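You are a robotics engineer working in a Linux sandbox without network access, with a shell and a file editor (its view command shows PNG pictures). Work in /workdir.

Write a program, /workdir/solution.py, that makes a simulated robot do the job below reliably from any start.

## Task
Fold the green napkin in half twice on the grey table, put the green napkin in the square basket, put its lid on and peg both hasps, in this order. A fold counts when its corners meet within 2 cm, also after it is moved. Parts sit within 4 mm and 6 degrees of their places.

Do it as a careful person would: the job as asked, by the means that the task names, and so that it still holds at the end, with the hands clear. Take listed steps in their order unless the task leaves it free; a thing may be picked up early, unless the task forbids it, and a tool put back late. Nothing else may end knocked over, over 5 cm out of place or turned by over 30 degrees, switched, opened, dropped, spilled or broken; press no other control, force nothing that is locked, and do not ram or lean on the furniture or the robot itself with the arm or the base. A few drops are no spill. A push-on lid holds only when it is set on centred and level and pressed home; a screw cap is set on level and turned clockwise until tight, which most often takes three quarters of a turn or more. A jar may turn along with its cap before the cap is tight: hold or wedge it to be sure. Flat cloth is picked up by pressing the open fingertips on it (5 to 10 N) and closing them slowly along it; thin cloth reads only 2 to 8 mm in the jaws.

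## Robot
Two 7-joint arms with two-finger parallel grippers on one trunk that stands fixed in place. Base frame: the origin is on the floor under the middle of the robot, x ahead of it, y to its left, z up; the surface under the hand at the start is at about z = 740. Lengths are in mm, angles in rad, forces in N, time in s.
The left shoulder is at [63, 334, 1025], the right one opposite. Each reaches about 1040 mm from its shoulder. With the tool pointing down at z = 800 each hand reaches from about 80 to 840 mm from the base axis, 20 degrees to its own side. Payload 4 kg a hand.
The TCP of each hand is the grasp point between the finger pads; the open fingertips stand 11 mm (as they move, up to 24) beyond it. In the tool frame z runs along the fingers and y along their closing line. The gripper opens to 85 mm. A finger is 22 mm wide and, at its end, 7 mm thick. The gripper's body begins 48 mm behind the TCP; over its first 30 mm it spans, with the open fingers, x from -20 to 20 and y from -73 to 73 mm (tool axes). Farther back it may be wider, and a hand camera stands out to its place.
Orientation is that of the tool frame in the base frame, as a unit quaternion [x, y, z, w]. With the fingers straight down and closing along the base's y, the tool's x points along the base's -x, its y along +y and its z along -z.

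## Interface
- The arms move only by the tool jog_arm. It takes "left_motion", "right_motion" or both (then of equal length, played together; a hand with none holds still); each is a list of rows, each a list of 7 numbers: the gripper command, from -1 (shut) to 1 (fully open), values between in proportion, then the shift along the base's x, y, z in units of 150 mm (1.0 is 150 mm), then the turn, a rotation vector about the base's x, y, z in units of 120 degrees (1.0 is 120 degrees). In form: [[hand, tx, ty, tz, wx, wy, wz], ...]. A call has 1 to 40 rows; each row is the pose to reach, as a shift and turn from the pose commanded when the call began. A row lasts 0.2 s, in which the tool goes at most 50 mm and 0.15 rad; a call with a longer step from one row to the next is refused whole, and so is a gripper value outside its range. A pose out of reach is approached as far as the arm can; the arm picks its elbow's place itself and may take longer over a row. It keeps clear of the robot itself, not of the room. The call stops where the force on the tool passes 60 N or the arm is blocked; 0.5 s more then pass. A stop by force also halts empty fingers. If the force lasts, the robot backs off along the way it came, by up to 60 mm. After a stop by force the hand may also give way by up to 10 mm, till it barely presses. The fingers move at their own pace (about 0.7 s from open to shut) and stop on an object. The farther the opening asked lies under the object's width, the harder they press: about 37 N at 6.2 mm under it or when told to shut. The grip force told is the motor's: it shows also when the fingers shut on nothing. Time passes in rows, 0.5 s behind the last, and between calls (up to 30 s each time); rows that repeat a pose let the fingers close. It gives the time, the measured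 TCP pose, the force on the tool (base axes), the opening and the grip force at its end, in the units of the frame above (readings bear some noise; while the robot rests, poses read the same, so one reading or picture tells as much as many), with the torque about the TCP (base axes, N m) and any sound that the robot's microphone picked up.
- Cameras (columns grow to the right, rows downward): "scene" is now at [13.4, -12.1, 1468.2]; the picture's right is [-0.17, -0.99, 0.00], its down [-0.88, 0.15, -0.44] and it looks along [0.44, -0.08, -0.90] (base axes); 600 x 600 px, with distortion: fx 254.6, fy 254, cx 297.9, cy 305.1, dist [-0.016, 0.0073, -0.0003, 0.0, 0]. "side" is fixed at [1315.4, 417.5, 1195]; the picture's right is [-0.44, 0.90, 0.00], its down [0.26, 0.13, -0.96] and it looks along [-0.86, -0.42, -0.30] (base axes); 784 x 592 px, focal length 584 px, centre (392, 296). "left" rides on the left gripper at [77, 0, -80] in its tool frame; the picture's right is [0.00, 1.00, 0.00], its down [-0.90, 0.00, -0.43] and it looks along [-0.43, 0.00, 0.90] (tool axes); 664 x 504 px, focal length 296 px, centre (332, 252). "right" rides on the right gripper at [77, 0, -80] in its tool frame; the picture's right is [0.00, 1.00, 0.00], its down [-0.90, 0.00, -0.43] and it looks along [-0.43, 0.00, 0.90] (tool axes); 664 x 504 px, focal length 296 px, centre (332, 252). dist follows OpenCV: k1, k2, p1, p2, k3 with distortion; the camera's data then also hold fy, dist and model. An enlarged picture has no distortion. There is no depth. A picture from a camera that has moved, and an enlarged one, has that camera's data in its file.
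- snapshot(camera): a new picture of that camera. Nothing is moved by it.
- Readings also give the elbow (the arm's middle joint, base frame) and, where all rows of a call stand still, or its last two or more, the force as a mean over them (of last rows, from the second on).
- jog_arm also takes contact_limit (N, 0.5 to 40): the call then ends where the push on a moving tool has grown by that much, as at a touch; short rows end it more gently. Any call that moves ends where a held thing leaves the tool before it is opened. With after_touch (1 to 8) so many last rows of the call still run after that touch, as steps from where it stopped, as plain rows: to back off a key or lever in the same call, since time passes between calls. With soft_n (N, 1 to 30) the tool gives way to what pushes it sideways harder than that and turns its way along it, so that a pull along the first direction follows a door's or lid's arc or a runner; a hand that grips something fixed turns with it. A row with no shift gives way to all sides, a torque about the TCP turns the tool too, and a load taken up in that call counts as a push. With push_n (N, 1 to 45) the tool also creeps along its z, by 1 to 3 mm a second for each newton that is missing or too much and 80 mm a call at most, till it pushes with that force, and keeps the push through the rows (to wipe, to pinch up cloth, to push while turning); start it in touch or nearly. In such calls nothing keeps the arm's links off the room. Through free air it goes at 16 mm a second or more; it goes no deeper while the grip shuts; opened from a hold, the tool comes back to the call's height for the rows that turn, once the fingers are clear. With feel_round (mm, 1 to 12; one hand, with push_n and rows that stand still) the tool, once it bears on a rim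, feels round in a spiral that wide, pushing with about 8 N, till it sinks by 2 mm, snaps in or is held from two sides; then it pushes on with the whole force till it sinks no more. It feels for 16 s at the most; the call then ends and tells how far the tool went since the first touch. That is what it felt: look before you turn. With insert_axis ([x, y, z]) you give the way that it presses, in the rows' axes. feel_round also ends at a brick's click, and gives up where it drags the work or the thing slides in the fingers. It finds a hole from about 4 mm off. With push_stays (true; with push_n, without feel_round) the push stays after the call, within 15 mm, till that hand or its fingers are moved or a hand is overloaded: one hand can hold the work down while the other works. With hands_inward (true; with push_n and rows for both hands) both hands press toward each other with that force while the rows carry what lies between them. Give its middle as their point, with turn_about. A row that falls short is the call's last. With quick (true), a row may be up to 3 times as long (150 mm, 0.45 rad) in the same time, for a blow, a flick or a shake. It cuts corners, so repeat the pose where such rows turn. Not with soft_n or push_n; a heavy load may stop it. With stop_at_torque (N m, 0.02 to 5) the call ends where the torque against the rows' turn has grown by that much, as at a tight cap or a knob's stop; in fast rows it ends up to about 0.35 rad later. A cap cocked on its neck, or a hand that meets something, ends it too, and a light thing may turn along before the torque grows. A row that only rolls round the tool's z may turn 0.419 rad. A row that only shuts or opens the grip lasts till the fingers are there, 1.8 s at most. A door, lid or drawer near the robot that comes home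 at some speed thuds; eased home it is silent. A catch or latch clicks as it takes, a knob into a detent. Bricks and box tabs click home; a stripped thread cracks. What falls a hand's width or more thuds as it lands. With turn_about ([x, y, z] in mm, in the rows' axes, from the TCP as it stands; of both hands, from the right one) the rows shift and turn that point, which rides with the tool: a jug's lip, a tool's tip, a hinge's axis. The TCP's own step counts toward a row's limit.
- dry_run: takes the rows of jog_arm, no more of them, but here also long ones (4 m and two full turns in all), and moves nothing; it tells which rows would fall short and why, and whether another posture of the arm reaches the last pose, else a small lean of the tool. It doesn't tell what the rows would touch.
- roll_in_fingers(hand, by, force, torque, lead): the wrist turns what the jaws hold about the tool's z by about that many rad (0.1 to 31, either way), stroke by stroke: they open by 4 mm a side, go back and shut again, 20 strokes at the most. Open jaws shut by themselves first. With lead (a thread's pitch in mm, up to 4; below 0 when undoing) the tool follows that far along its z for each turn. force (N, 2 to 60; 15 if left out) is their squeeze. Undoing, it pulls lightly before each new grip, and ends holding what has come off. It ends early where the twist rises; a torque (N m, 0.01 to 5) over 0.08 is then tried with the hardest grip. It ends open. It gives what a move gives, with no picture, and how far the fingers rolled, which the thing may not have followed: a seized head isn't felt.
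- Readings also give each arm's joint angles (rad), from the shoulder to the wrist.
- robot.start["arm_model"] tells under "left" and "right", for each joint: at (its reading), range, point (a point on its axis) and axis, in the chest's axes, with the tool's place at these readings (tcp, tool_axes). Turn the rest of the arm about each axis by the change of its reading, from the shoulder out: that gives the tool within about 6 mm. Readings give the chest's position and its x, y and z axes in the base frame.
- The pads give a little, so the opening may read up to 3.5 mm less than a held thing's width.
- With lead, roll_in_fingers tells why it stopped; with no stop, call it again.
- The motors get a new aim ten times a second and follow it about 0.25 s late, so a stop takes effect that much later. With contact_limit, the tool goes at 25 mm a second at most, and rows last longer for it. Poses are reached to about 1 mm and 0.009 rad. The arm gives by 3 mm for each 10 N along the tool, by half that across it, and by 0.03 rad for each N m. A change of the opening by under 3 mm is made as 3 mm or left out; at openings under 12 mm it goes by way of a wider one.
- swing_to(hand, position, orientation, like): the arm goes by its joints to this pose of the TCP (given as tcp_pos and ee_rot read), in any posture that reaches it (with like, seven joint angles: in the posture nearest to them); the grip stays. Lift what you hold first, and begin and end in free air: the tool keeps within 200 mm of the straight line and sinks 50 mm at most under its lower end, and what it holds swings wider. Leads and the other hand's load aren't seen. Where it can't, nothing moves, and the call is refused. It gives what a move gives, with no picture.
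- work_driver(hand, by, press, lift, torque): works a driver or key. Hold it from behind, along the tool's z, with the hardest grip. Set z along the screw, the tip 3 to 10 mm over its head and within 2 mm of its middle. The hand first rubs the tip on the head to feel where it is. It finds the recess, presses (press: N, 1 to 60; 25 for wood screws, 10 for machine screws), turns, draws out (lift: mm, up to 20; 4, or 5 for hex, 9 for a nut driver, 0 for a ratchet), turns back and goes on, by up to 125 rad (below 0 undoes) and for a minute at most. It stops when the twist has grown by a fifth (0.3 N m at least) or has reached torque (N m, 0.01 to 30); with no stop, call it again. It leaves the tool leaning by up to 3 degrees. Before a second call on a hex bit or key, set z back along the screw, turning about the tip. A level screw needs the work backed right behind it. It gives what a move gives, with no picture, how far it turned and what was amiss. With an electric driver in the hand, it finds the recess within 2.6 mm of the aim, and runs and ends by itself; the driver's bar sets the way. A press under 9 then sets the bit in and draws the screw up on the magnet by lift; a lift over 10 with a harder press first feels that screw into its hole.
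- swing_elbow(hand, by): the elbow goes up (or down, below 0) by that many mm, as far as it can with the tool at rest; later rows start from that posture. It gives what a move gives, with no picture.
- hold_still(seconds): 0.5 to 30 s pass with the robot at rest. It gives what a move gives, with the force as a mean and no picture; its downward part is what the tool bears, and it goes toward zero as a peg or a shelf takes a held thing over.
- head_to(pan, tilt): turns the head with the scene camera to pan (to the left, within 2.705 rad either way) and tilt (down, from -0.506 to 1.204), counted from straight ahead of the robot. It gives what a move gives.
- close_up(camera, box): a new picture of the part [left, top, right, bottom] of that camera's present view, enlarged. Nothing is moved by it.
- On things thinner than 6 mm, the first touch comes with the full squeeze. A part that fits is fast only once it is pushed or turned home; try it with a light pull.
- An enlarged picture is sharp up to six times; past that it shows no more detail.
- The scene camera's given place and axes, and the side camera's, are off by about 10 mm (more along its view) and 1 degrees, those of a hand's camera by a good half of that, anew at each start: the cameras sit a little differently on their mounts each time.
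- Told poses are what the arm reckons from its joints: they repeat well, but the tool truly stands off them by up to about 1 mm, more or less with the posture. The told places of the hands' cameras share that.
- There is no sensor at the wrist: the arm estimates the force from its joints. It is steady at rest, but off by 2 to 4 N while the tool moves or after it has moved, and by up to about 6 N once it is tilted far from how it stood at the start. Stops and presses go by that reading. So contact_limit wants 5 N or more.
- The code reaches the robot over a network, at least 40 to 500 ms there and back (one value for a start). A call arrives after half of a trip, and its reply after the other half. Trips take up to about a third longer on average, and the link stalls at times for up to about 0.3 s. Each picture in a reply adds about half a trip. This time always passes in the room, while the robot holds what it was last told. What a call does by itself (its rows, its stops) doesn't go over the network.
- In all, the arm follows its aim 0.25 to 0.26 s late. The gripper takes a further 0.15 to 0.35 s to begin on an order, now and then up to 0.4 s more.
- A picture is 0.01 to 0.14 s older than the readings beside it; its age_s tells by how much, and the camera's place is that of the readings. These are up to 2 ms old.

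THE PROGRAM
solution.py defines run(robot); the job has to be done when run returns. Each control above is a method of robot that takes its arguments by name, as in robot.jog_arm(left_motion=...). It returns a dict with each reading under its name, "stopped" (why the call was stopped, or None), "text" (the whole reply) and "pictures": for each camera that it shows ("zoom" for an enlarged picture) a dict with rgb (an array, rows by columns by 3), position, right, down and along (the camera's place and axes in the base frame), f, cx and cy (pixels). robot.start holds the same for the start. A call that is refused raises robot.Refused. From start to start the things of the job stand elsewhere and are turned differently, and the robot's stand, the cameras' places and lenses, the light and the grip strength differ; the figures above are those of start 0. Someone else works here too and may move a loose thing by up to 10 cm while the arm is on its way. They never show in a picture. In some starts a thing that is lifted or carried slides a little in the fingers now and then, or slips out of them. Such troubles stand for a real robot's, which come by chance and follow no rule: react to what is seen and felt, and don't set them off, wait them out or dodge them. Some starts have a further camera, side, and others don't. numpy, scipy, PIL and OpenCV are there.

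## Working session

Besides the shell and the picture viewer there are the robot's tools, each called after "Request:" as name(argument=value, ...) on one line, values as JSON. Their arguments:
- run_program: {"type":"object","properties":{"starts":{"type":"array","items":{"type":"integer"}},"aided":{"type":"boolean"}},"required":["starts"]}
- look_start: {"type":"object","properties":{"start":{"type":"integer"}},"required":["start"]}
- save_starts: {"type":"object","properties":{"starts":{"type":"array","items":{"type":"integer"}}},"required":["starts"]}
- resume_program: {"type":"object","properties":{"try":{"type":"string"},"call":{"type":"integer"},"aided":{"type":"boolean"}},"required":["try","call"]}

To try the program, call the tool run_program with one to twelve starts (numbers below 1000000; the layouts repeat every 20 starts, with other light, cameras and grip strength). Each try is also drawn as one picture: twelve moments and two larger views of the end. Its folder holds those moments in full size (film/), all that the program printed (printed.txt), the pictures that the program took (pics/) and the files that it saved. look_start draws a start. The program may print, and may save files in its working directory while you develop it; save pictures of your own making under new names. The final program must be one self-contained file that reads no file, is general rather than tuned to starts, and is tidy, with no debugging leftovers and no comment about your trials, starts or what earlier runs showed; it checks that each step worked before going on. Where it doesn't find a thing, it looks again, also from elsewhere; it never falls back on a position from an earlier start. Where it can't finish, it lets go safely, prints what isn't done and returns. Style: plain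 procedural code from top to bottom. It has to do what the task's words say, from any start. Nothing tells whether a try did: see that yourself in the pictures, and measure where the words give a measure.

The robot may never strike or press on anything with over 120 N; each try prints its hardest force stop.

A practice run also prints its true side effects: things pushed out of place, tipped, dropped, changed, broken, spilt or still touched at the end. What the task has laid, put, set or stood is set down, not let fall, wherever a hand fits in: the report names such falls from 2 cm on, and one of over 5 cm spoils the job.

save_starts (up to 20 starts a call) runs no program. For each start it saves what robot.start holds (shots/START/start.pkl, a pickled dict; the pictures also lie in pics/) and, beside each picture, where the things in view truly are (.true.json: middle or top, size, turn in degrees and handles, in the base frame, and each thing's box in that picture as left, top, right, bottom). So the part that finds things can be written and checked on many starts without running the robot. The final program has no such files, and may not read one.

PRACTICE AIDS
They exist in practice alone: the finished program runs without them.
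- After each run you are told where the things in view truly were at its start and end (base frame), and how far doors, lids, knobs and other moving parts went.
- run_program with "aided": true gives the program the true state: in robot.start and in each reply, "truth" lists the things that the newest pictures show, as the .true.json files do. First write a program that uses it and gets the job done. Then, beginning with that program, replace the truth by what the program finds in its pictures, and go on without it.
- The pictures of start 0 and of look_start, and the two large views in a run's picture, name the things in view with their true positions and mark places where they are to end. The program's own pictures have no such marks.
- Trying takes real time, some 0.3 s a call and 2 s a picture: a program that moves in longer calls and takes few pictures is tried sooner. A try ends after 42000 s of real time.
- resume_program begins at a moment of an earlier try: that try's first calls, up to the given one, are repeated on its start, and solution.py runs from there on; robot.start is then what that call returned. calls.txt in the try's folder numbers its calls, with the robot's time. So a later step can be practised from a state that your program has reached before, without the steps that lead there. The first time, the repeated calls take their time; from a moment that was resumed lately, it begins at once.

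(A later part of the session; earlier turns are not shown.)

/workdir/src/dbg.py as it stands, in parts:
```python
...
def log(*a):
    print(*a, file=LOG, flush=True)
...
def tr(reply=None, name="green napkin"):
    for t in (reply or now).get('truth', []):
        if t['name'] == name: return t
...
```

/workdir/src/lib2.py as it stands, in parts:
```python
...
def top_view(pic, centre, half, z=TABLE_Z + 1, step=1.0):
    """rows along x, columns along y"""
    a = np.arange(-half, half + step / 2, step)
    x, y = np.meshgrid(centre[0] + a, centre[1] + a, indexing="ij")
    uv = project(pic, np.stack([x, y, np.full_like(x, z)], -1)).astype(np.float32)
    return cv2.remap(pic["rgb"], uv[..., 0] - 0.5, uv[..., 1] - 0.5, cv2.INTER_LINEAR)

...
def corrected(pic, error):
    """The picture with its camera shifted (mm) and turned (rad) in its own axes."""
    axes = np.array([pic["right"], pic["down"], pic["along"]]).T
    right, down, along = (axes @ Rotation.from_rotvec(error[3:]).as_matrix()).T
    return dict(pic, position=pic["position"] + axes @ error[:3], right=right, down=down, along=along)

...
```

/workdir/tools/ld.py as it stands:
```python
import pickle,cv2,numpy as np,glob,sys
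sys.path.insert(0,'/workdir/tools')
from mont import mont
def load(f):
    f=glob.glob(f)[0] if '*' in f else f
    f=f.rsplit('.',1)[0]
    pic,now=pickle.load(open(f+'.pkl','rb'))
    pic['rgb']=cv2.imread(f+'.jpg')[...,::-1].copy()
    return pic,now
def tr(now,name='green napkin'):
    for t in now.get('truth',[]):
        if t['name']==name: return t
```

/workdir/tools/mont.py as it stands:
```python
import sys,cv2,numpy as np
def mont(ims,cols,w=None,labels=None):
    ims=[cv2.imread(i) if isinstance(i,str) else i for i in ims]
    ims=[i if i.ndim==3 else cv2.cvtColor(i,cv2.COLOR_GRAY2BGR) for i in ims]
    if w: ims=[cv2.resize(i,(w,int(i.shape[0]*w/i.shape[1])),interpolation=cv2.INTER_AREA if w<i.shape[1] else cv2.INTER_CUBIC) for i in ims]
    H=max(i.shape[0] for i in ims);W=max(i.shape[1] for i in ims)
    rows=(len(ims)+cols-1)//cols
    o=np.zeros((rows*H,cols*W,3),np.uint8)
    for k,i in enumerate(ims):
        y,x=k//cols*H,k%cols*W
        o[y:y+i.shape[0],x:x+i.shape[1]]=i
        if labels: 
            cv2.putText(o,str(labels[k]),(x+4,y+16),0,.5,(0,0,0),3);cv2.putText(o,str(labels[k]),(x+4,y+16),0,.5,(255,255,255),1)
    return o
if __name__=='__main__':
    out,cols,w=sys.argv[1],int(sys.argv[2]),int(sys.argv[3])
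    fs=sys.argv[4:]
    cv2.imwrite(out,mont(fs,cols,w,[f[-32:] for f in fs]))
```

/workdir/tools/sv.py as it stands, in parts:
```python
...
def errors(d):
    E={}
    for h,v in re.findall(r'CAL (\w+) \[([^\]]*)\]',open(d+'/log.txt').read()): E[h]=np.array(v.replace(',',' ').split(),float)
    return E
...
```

View /workdir/v/a.png

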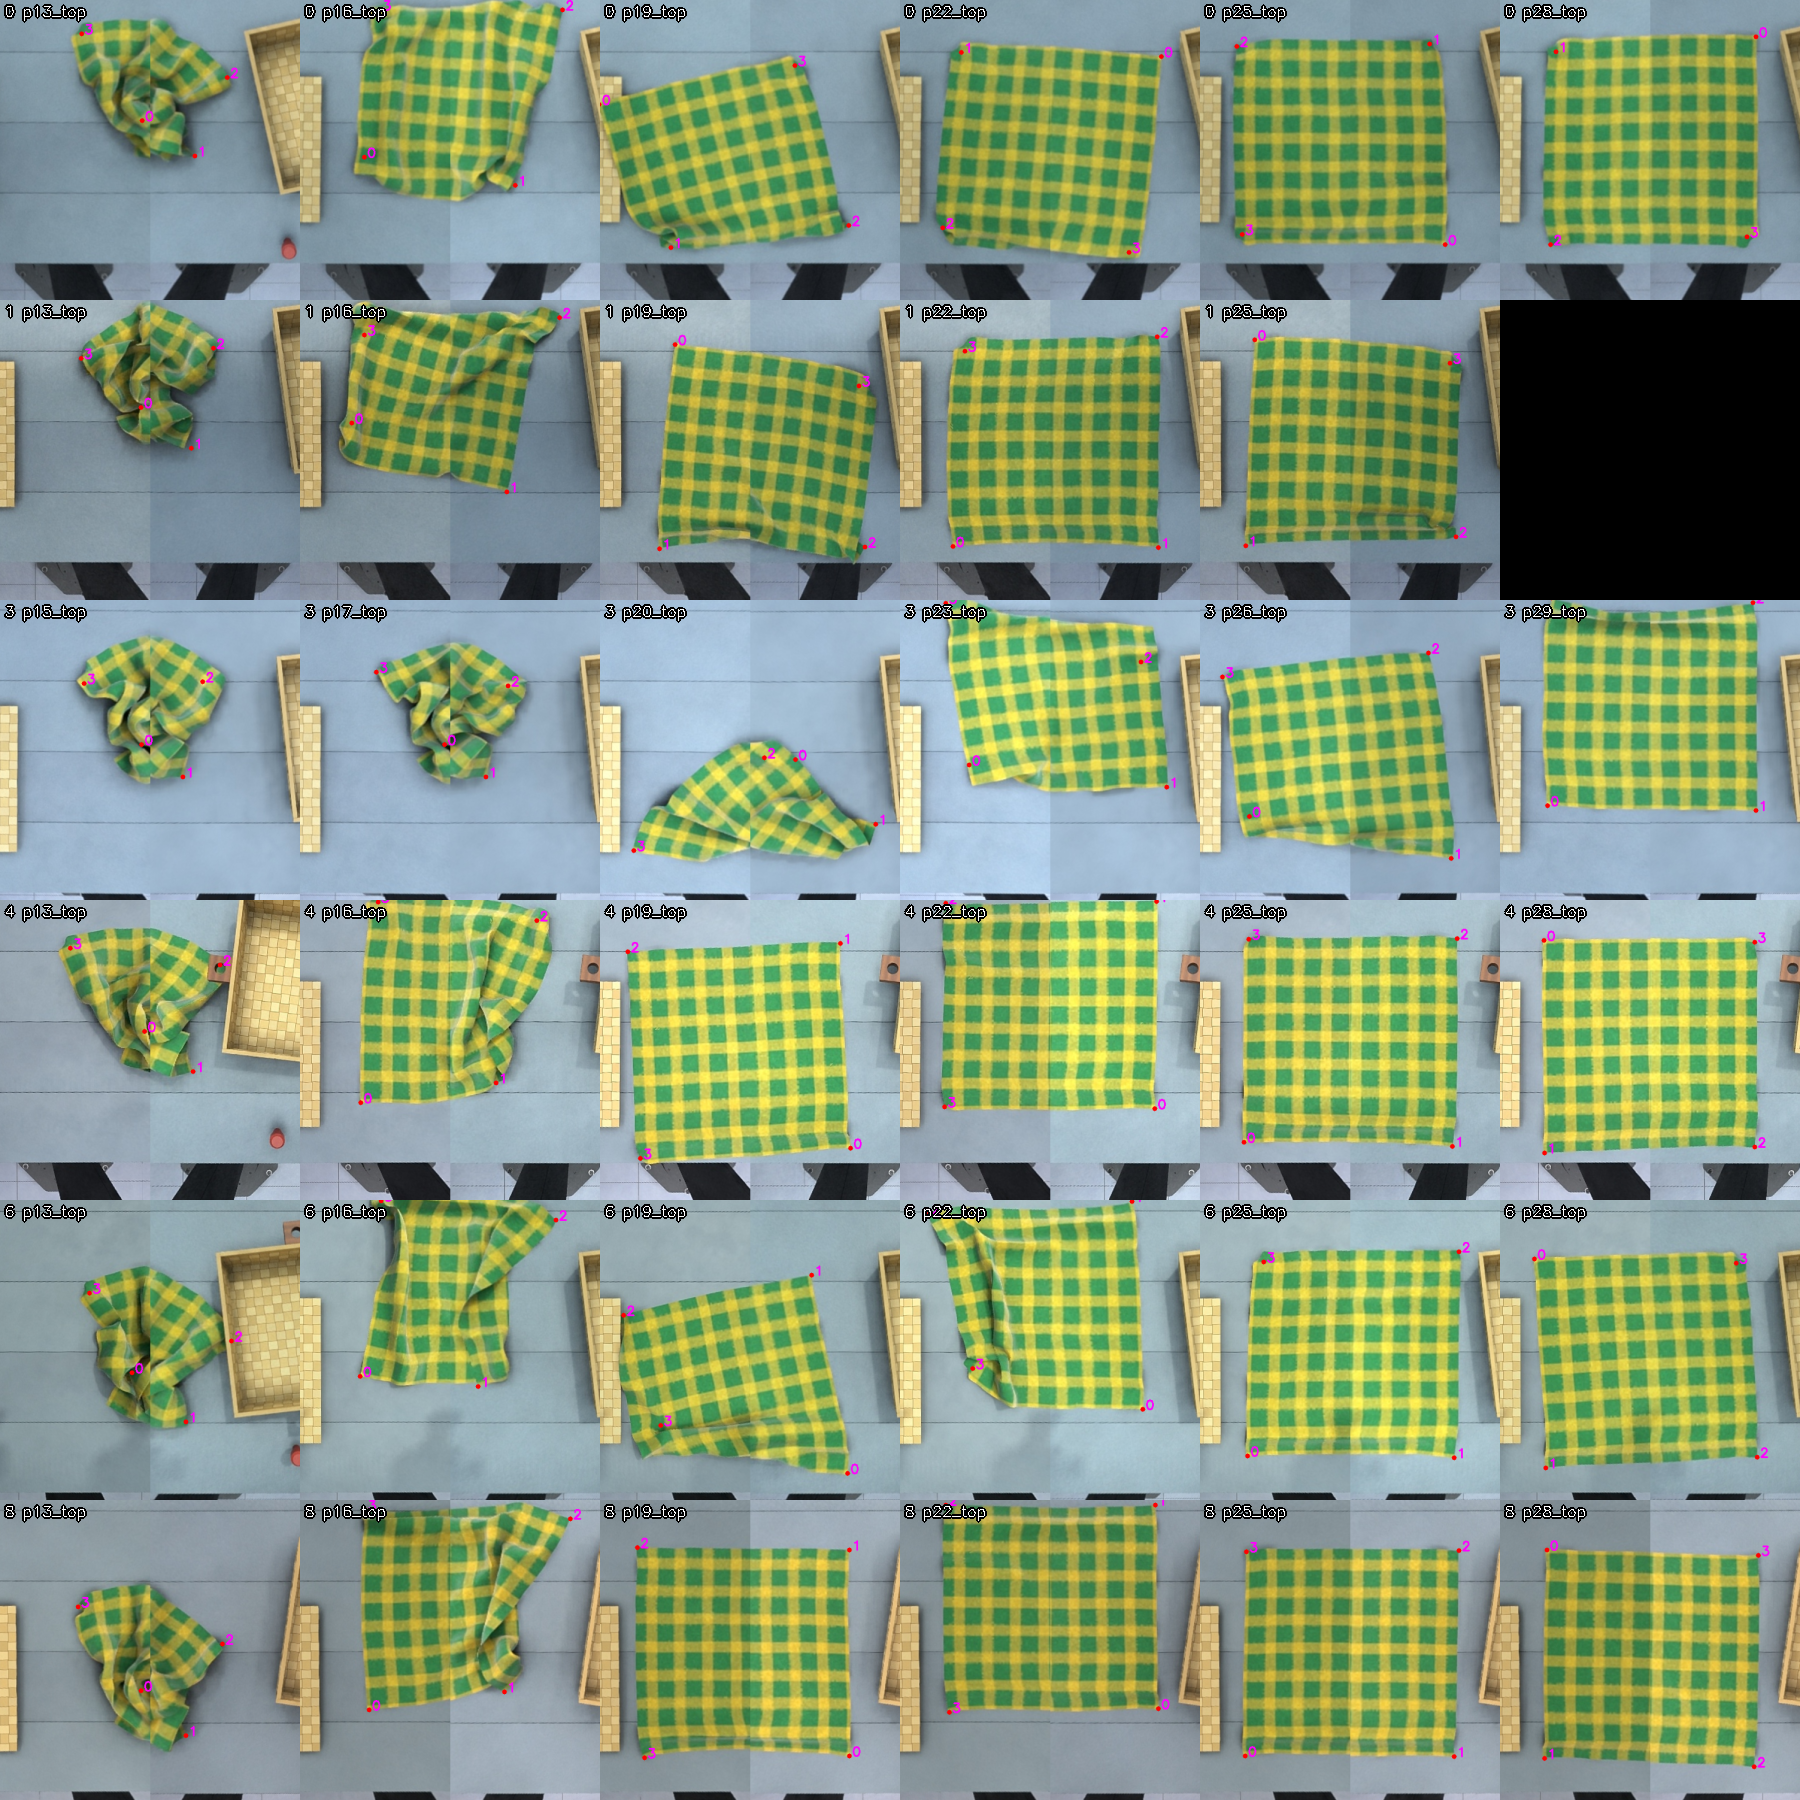

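View /workdir/v/b.png

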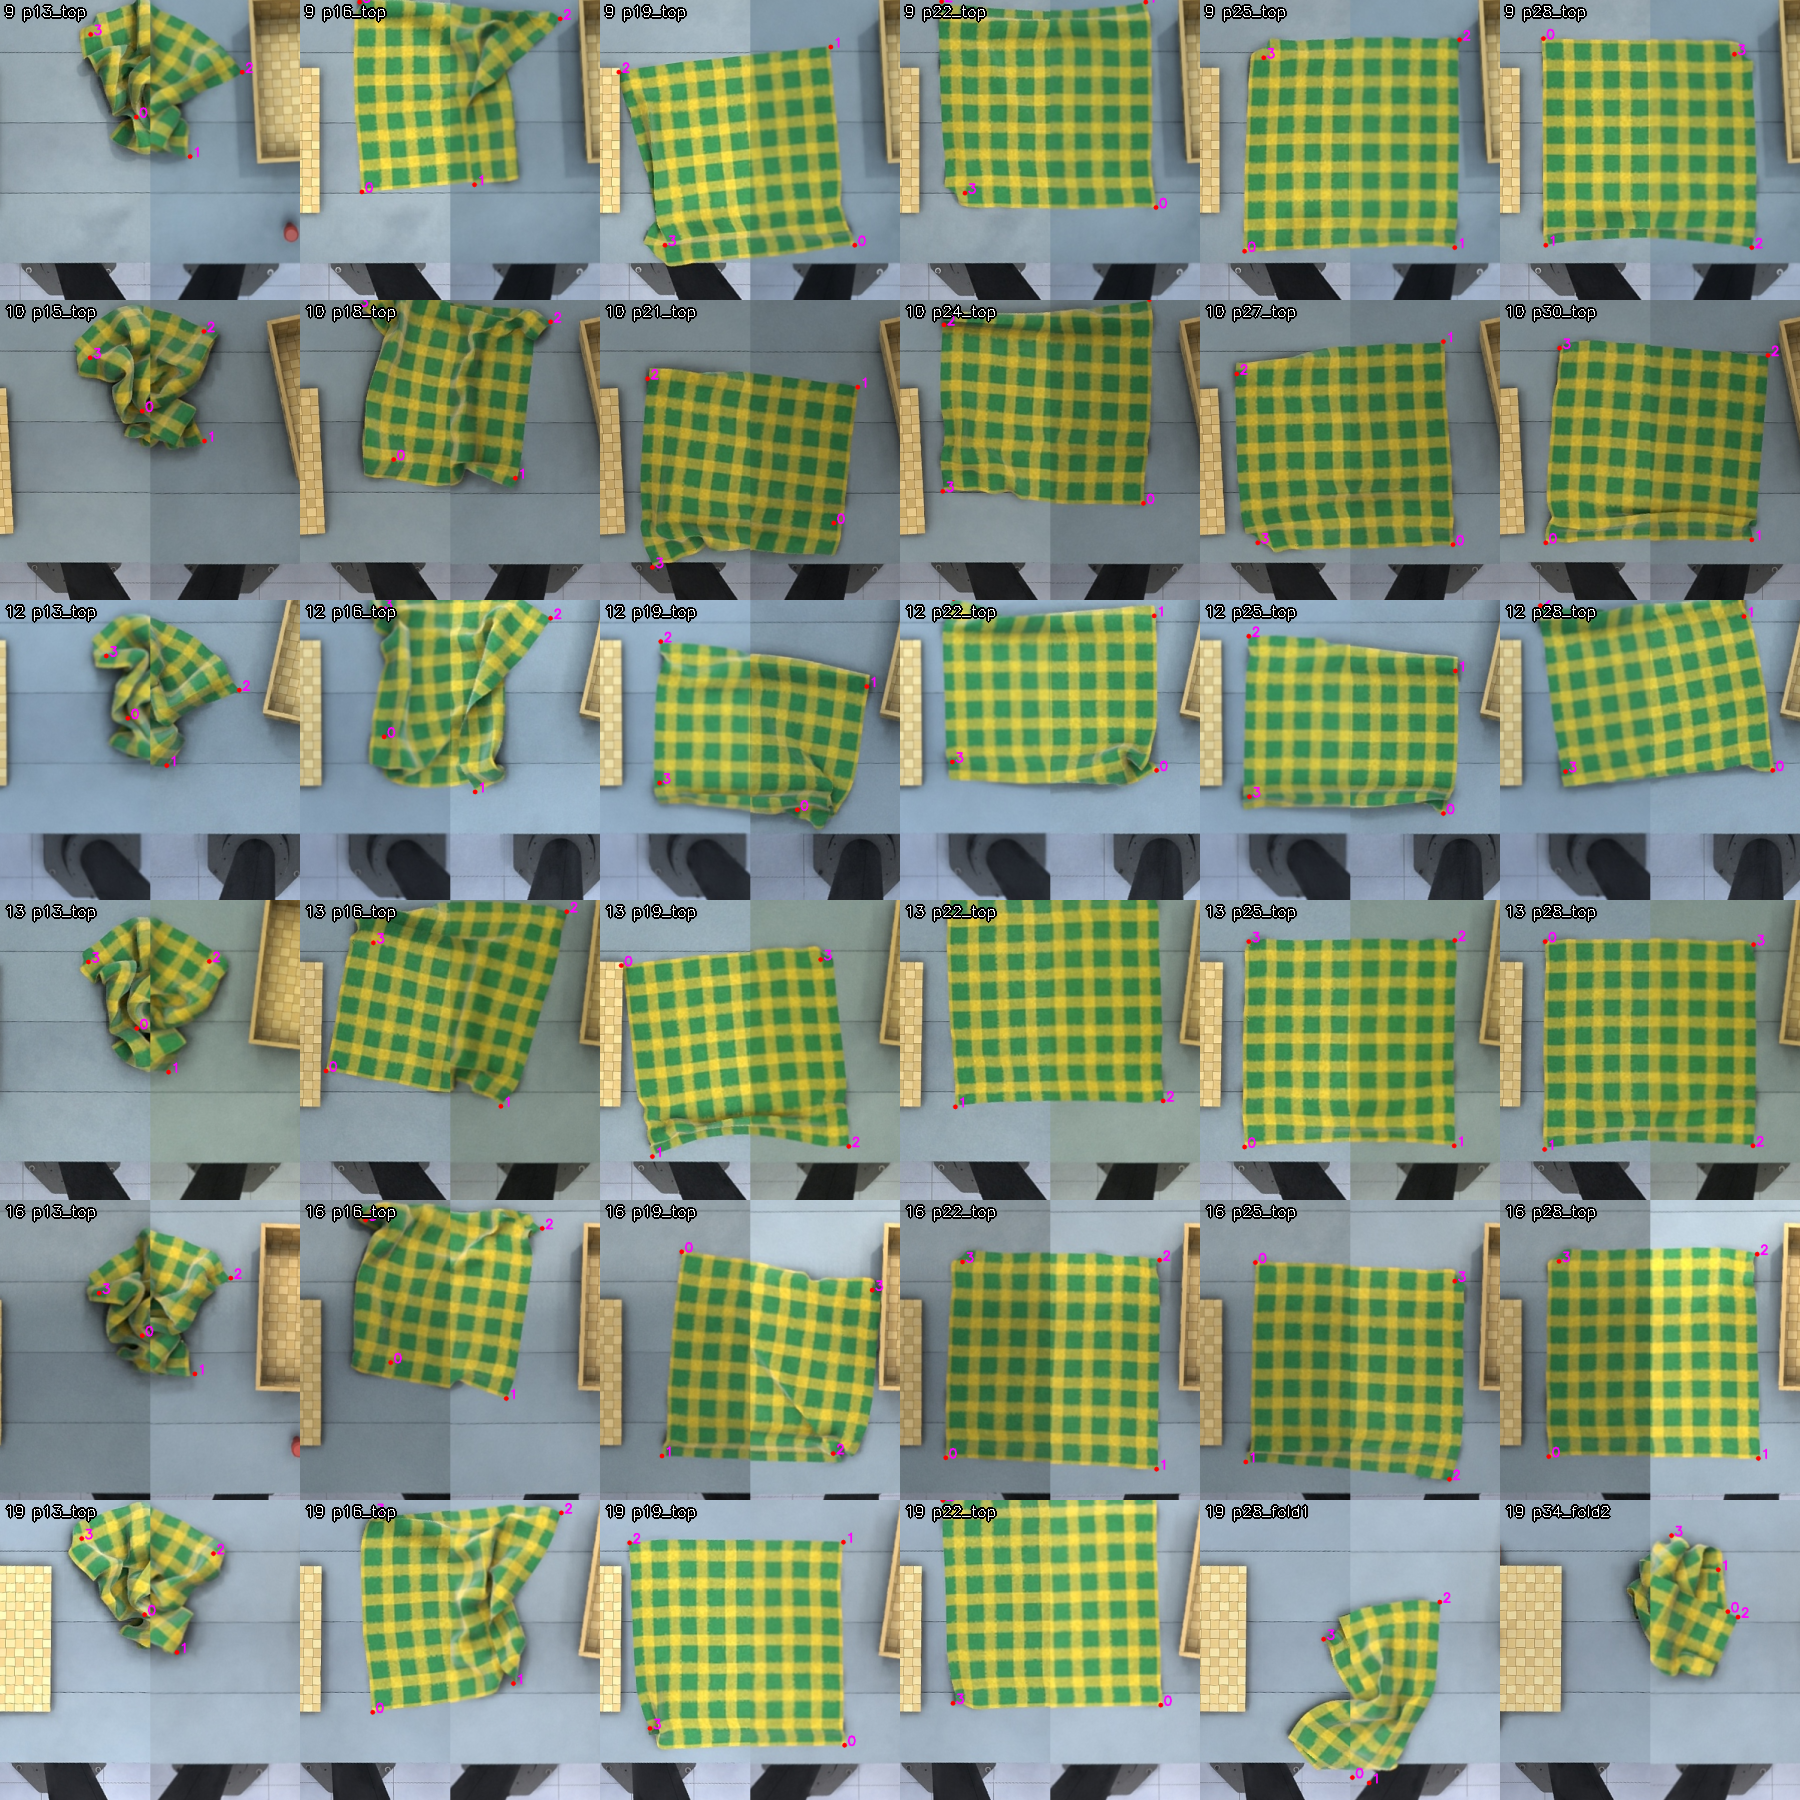

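```bash
cd /workdir && python3 - <<'E'
import sys; sys.path.insert(0,'tools')
from ld import *
ims=[];labs=[]
for s,n in [(8,'p19_left'),(8,'p26_right'),(13,'p28_left'),(9,'p29_right'),(0,'p25_left'),(16,'p26_right')]:
    f=glob.glob(f'runs/022_start{s}/{n}_*.jpg')[0]
    im=cv2.imread(f); ims.append(im[:330]); labs.append(f'{s} {n}')
cv2.imwrite('v/a.png',mont(ims,2,900,labs))
E
sed -n '/survey 3/,$p' runs/022_start19/log.txt | cut -c1-230 | head -40; grep -E "laid|span|HOLD" runs/022_start8/log.txt | cut -c1-200
```

```text
## survey 3 t=146 [[378, -283, 743], [731, -275, 741], [720, 81, 741], [381, 64, 741]] open 0.99 top 755.0 dist [339, 347, 353, 356, 487, 499]
MISFIT [-11.  -2.  -9.  -6.] stray 2.1 ears [ 4. -0.  1. 17.] area 0.958 [[720.0, 83.0], [727.0, -273.0], [378.0, -283.0], [373.0, 68.0]]
gathered t=159.6 wall=1093 l [546.7, 56.5, 766.1] F[0, -1, 10] w11.6 g2 q3 0.1 q7 -1.9 | r [553.8, -258.9, 765.6] F[-1, 1, 8] w12.0 g1 q3 -0.3 q7 1.2
PINCH t=163.8 wall=1132 l [546.8, 61.5, 768.2] F[1, -1, 0] w2.8 g0 q3 0.0 q7 -1.8 | r [552.5, -263.6, 768.5] F[1, 0, 0] w2.4 g1 q3 -0.5 q7 1.3
1shut t=163.8 wall=1132 l [546.8, 61.5, 768.2] F[1, -1, 0] w2.8 g0 q3 0.0 q7 -1.8 | r [552.5, -263.6, 768.5] F[1, 0, 0] w2.4 g1 q3 -0.5 q7 1.3
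    p24_left_1shut [[400, -285, 741], [712, -276, 741], [702, 80, 741], [399, 63, 741]] 0.89 759.0
## 1shut t=164 [[400, -285, 741], [712, -276, 741], [702, 80, 741], [399, 63, 741]] open 0.89 top 759.0 dist [303, 312, 348, 356, 461, 474]
1half t=166.3 wall=1161 l [547.2, 57.0, 863.3] F[0, 0, 0] w2.8 g0 q3 0.2 q7 -2.0 | r [551.9, -259.5, 864.6] F[0, 1, 0] w2.4 g1 q3 -0.4 q7 1.2
    p25_left_1half [[445, -295, 741], [655, -292, 741], [650, 63, 741], [448, 47, 741]] 0.59 857.0
## 1half t=166 [[445, -295, 741], [655, -292, 741], [650, 63, 741], [448, 47, 741]] open 0.59 top 857.0 dist [203, 210, 342, 355, 397, 413]
1hang t=170.4 wall=1205 l [646.0, -244.8, 952.3] F[0, -2, 1] w2.8 g0 q3 -0.1 q7 -0.8 | r [336.2, -253.0, 953.9] F[0, -1, 0] w2.4 g0 q3 -0.3 q7 -0.3
    p26_left_1hang [[289, -283, 780], [279, -291, 779], [601, -175, 741], [450, -36, 741]] 0.36 947.0
## 1hang t=170 [[289, -283, 780], [279, -291, 779], [601, -175, 741], [450, -36, 741]] open 0.36 top 947.0 dist [13, 205, 297, 309, 332, 344]
1laid t=174.6 wall=1247 l [654.4, 36.8, 774.1] F[2, 0, 0] w2.8 g0 q3 -0.4 q7 -0.2 | r [336.5, 36.7, 775.1] F[-2, 0, 0] w2.4 g1 q3 -0.2 q7 -1.3
    p27_left_1laid [[255, -61, 676], [248, -90, 703], [550, -208, 741], [488, -14, 741]] 0.4 789.0
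## 1laid t=175 [[255, -61, 676], [248, -90, 703], [550, -208, 741], [488, -14, 741]] open 0.4 top 789.0 dist [40, 204, 246, 255, 326, 336]
    p28_left_fold1 [[257, -62, 675], [248, -90, 699], [550, -208, 741], [488, -14, 741]] 0.41 789.0
    p29_right_fold1 [[257, -62, 675], [248, -90, 699], [550, -208, 741], [488, -14, 741]] 0.41 789.0
## FOLD1 t=182 [[257, -62, 675], [248, -90, 699], [550, -208, 741], [488, -14, 741]] open 0.41 top 789.0 dist [38, 204, 245, 255, 327, 334]
MISFIT [-57.   7. -60.  13.] stray 38.6 ears [22. 39.  1. 38.] area 0.721 [[556.0, -60.0], [545.0, -246.0], [269.0, -132.0], [280.0, 60.0]]
stopped stopped in row 9 (left hand): the held thing left the tool; the commanded pose is now the measured one
gathered t=191.4 wall=1360 l [419.1, -24.2, 765.7] F[1, -1, 5] w14.4 g0 q3 0.1 q7 -2.1 | r [411.0, -159.8, 765.4] F[0, 1, 9] w12.0 g1 q3 0.0 q7 -1.9
PINCH t=196.1 wall=1409 l [417.1, -19.9, 768.0] F[0, -1, 1] w2.8 g0 q3 -0.0 q7 -1.9 | r [408.3, -164.8, 768.3] F[1, 1, 0] w2.4 g5 q3 -0.2 q7 -1.7
2shut t=196.1 wall=1409 l [417.1, -19.9, 768.0] F[0, -1, 1] w2.8 g0 q3 -0.0 q7 -1.9 | r [408.3, -164.8, 768.3] F[1, 1, 0] w2.4 g5 q3 -0.2 q7 -1.7
    p30_right_2shut [[252, -62, 676], [247, -98, 705], [526, -216, 741], [474, -8, 741]] 0.4 786.0
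## 2shut t=196 [[252, -62, 676], [247, -98, 705], [526, -216, 741], [474, -8, 741]] open 0.4 top 786.0 dist [46, 214, 238, 247, 305, 321]
2half t=198.1 wall=1433 l [416.6, -23.3, 864.9] F[0, 0, 0] w2.8 g0 q3 0.2 q7 -2.2 | r [408.9, -160.8, 864.3] F[0, 0, 0] w2.4 g5 q3 0.0 q7 -2.0
    p31_right_2half [[250, -82, 684], [257, -134, 732], [419, -226, 741], [475, -14, 741]] 0.33 860.0
## 2half t=198 [[250, -82, 684], [257, -134, 732], [419, -226, 741], [475, -14, 741]] open 0.33 top 860.0 dist [71, 187, 219, 229, 242, 249]
2hang t=200.9 wall=1465 l [725.9, 38.2, 951.9] F[1, -2, -1] w2.8 g0 q3 0.2 q7 -1.9 | r [727.3, -103.0, 953.2] F[-2, -1, 1] w2.4 g5 q3 0.1 q7 -1.9
    p32_right_2hang [[569, -136, 741], [702, -160, 751], [752, -153, 817], [712, -67, 741]] 0.22 950.0
## 2hang t=201 [[569, -136, 741], [702, -160, 751], [752, -153, 817], [712, -67, 741]] open 0.22 top 950.0 dist [83, 94, 122, 136, 159, 199]
2laid t=204.8 wall=1507 l [428.9, 36.5, 776.6] F[0, -3, -1] w2.8 g0 q3 0.5 q7 -2.4 | r [429.4, -101.6, 776.2] F[1, 0, 0] w2.4 g5 q3 0.5 q7 -2.3
    p33_right_2laid [[534, -163, 741], [604, -147, 743], [525, -179, 741], [661, -69, 748]] 0.25 795.0
## 2laid t=205 [[534, -163, 741], [604, -147, 743], [525, -179, 741], [661, -69, 748]] open 0.25 top 795.0 dist [18, 72, 85, 97, 158, 175]
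    p34_left_fold2 [[534, -163, 741], [604, -147, 743], [525, -180, 741], [661, -69, 748]] 0.25 794.0
    p35_right_fold2 [[534, -163, 741], [604, -147, 743], [525, -180, 741], [661, -69, 748]] 0.25 794.0
## FOLD2 t=211 [[534, -163, 741], [604, -147, 743], [525, -180, 741], [661, -69, 748]] open 0.25 top 794.0 dist [19, 72, 86, 97, 158, 176]
MISFIT [ 12.  -7.  65. -52.] stray 25.0 ears [33. 39. 33.  7.] area 0.883 [[608.0, 14.0], [677.0, -143.0], [435.0, -177.0], [428.0, -49.0]]
SHORT left [9.56 0.05] [453. -73. 762.] [0.365, 1.018, -0.724, 1.477, 0.74, 0.874, -2.922]
HOLD {'middle': [495.55, 29.46], 'span': 191.59, 'line': 1.22, 'inward': [], 'hands': ('left', 'right')} 1.0
span 245
laid t=70.0 wall=395 l [651.8, 149.1, 769.2] F[0, 0, 2] w2.0 g5 q3 -0.0 q7 -1.8 | r [652.0, -98.2, 769.4] F[0, 3, 2] w2.0 g14 q3 0.3 q7 -1.8
HOLD {'middle': [537.97, 128.65], 'span': 295.0, 'line': 0.02, 'inward': ['right'], 'hands': ('left', 'right')} -1.0
span 303
laid t=101.4 wall=652 l [352.7, 179.4, 769.3] F[-1, 1, 2] w2.0 g38 q3 -0.1 q7 -2.0 | r [352.7, -128.4, 768.8] F[-1, 2, 1] w2.0 g38 q3 -0.3 q7 0.6
HOLD {'middle': [600.54, 36.99], 'span': 324.0, 'line': 1.56, 'inward': [], 'hands': ('left', 'right')} 1.0
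span 335
laid t=132.2 wall=863 l [652.0, 194.0, 768.7] F[0, 0, 1] w2.0 g37 q3 0.1 q7 -1.7 | r [652.1, -143.3, 769.7] F[-2, 2, 0] w2.0 g38 q3 0.3 q7 -1.7
HOLD {'middle': [540.59, -115.26], 'span': 309.01, 'line': 3.16, 'inward': ['left'], 'hands': ('left', 'right')} -1.0
span 324
laid t=166.4 wall=1180 l [353.2, 188.2, 770.2] F[-2, 1, 3] w2.0 g38 q3 -0.4 q7 0.5 | r [353.1, -138.1, 771.2] F[-2, 0, 0] w2.0 g38 q3 0.1 q7 -1.9
HOLD {'middle': [464.1, -112.52], 'span': 312.04, 'line': 3.11, 'inward': ['left'], 'hands': ('left', 'right')} -1.0
span 323
laid t=203.5 wall=1455 l [354.5, 186.0, 769.0] F[-3, 2, 2] w2.0 g38 q3 -0.4 q7 0.5 | r [354.4, -137.6, 771.2] F[0, 0, 0] w2.0 g37 q3 0.1 q7 -1.9
```

View /workdir/v/a.png

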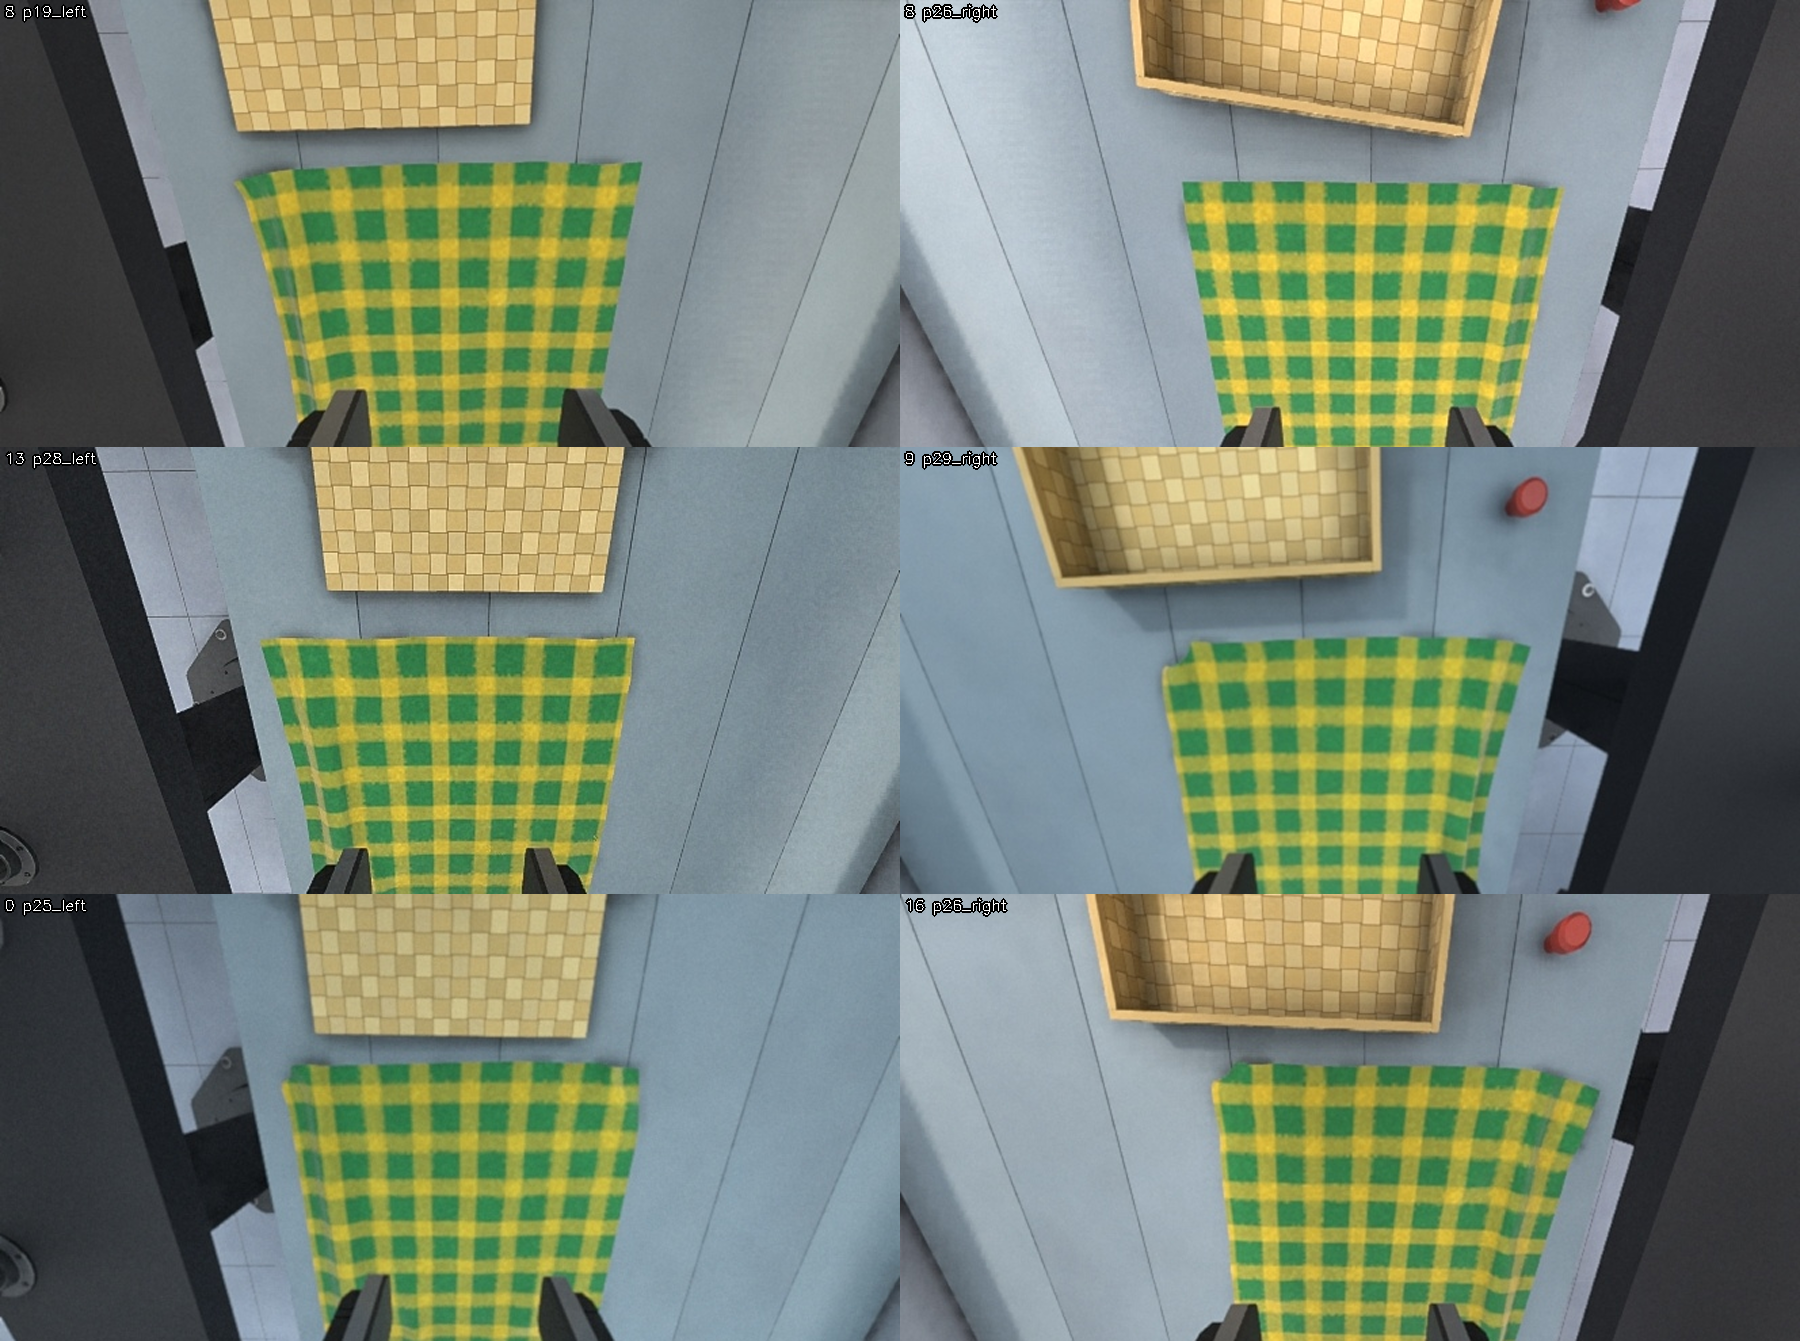

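```bash
cd /workdir && cat > tools/ears.py <<'E'
import re,sys,json,numpy as np
run=sys.argv[1]
for s in sys.argv[2:]:
    L=open(f'/workdir/runs/{run}_start{s}/log.txt').read().split('\n'); print('==',s)
    for i,l in enumerate(L):
        m=re.match(r'## survey (\d+) t=\d+ (\[\[.*\]\]) open',l)
        if m and L[i+1].startswith('MISFIT'):
            c=np.array(json.loads(m[2]),float); q=np.array(json.loads(re.search(r'(\[\[.*\]\])',L[i+1])[1])); a=float(re.search(r'area ([\d.]+)',L[i+1])[1]); ears=np.array(re.search(r'ears \[([^\]]*)\]',L[i+1])[1].split(),float)
            if a<0.83: continue
            d=np.linalg.norm(c[:,None,:2]-q,axis=2); j=d.argmin(1)
            print(m[1],a,'  '.join('c%d@%s %2.0f(%2.0f) z%d'%(k,['FL','FR','NR','NL'][j[k]],d[k,j[k]],ears[j[k]],c[k,2]-741) for k in range(4)))
E
python3 tools/ears.py 022 0 1 3 4 6 8 9 10 13 16 19
cat > tools/earpic.py <<'E'
import sys,glob,re,os
sys.path.insert(0,'/workdir/tools')
from sv import *
ims=[];labs=[]
for a in sys.argv[2:]:
    s,n,k=a.split(':'); d=f'/workdir/runs/{sys.argv[1]}_start{s}'; E=errors(d)
    (pl,nl),(pr,nr)=load(glob.glob(d+'/p%02d_*.jpg'%int(n))[0]),load(glob.glob(d+'/p%02d_*.jpg'%(int(n)+1))[0])
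    c=np.array((tr(nl) or tr(nr))['own_corners'][int(k)],float); mid=(nl['left_tcp_pos'][1]+nl['right_tcp_pos'][1])/2
    p=corrected(pl,E['left']) if c[1]>mid else corrected(pr,E['right'])
    v=top_view(p,c[:2],50,step=0.25)[::-1,::-1,::-1].copy(); cv2.circle(v,(200,200),4,(0,0,255),-1); ims.append(v); labs.append(a+' z%d'%c[2])
cv2.imwrite('/workdir/v/a.png',mont(ims,5,330,labs))
E
python3 tools/earpic.py 022 0:22:1 0:25:1 0:28:1 0:25:2 0:28:3 9:22:3 9:25:3 9:28:3 16:22:3 16:28:3 1:22:3 6:25:3 6:28:3 19:22:3 13:25:3
```

```text
== 0
3 0.917 c0@FR  2( 4) z0  c1@FL 24(14) z0  c2@NL 29(24) z0  c3@NR 23( 6) z0
4 0.917 c0@NR  5( 5) z0  c1@FR 21(18) z0  c2@FL 10(12) z4  c3@NL 18(10) z0
5 0.948 c0@FR  5( 4) z4  c1@FL 26(16) z0  c2@NL 14(10) z4  c3@NR 21(13) z0
== 1
2 0.842 c0@FL  4( 4) z5  c1@NL 19( 5) z0  c2@NR 19(-1) z0  c3@FR 42(25) z0
3 0.927 c0@NL 13(11) z1  c1@NR  9(-2) z0  c2@FR  4( 5) z0  c3@FL 30(15) z0
4 0.89 c0@FL  8( 8) z2  c1@NL  7( 1) z0  c2@NR  4( 2) z0  c3@FR 29(17) z0
== 3
4 0.844 c0@NL 40( 7) z0  c1@NR  9( 8) z0  c2@FR  7( 9) z0  c3@FL  8( 7) z0
5 0.916 c0@NL  6( 8) z0  c1@NR  1( 1) z0  c2@FR 13( 5) z0  c3@FL 27( 7) z0
== 4
2 0.962 c0@NR  1( 1) z0  c1@FR  4( 2) z0  c2@FL  1( 0) z0  c3@NL 10(11) z0
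3 0.95 c0@NR  1( 1) z0  c1@FR  2( 3) z0  c2@FL  5(-1) z0  c3@NL  7( 8) z0
4 0.946 c0@NL  3( 1) z2  c1@NR  8( 5) z0  c2@FR  4( 5) z0  c3@FL  8( 6) z0
5 0.967 c0@FL  4( 3) z2  c1@NL  2( 0) z0  c2@NR  6( 3) z0  c3@FR  6( 7) z0
== 6
4 0.921 c0@NL  6( 2) z1  c1@NR  8( 5) z0  c2@FR  2( 3) z6  c3@FL 26(16) z0
5 0.95 c0@FL  2( 3) z2  c1@NL  4(-1) z0  c2@NR  4( 6) z0  c3@FR 23(16) z0
== 8
2 0.932 c0@NR  6( 1) z0  c1@FR  6( 1) z0  c2@FL  4( 2) z0  c3@NL 19( 6) z7
3 0.934 c0@NR  3( 2) z0  c1@FR  5( 3) z0  c2@FL  6( 3) z0  c3@NL  9( 6) z5
4 0.943 c0@NL  7( 2) z1  c1@NR  2( 2) z0  c2@FR  2( 4) z0  c3@FL  4( 2) z5
5 0.961 c0@FL  3( 2) z1  c1@NL  4(-0) z0  c2@NR  3( 4) z0  c3@FR  2( 4) z4
== 9
2 0.861 c0@NR 13( 2) z0  c1@FR  3( 1) z0  c2@FL  9( 4) z0  c3@NL 40(15) z0
3 0.9 c0@NR  7( 2) z2  c1@FR 14( 6) z0  c2@FL 15( 4) z0  c3@NL 38(22) z0
4 0.949 c0@NL  4( 3) z1  c1@NR  7( 4) z1  c2@FR  5( 4) z0  c3@FL 36(19) z0
5 0.911 c0@FL  1(-0) z2  c1@NL 13( 1) z0  c2@NR 14( 7) z0  c3@FR 35(22) z0
== 10
3 0.843 c0@NR  8( 7) z4  c1@FR 10( 5) z1  c2@FL  7( 4) z0  c3@NL  4( 3) z3
4 0.896 c0@NR  3( 3) z2  c1@FR  7( 9) z0  c2@FL 17( 4) z0  c3@NL 29(31) z0
5 0.878 c0@NL  6( 5) z2  c1@NR  3( 2) z0  c2@FR  2( 3) z0  c3@FL 16(13) z10
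== 13
2 0.838 c0@FL  3( 9) z2  c1@NL 14( 4) z0  c2@NR  9( 3) z0  c3@FR 31(20) z0
3 0.95 c0@FL  4( 4) z1  c1@NL  9( 0) z0  c2@NR  3( 1) z0  c3@FR  7( 9) z0
4 0.924 c0@NL  7( 5) z2  c1@NR  9(-2) z0  c2@FR  0( 2) z0  c3@FL  5( 6) z0
5 0.923 c0@FL  4( 3) z3  c1@NL 11( 1) z0  c2@NR  9( 3) z0  c3@FR  7( 8) z0
== 16
2 0.834 c0@FL  4( 6) z5  c1@NL  2( 1) z0  c2@NR 54(23) z0  c3@FR 20(13) z0
3 0.945 c0@NL  4( 3) z0  c1@NR  1( 1) z0  c2@FR  4( 6) z6  c3@FL 25(15) z0
4 0.921 c0@FL  2( 3) z4  c1@NL  8(-2) z0  c2@NR 18(14) z2  c3@FR 22(14) z0
5 0.934 c0@NL  6( 6) z1  c1@NR  1( 2) z0  c2@FR 12( 9) z4  c3@FL 25(14) z0
== 19
2 0.916 c0@NR  2(-0) z0  c1@FR  5( 1) z0  c2@FL  5( 5) z0  c3@NL 37(29) z0
3 0.958 c0@NR  0( 1) z2  c1@FR  4(-0) z0  c2@FL  2( 4) z0  c3@NL  9(17) z0
```

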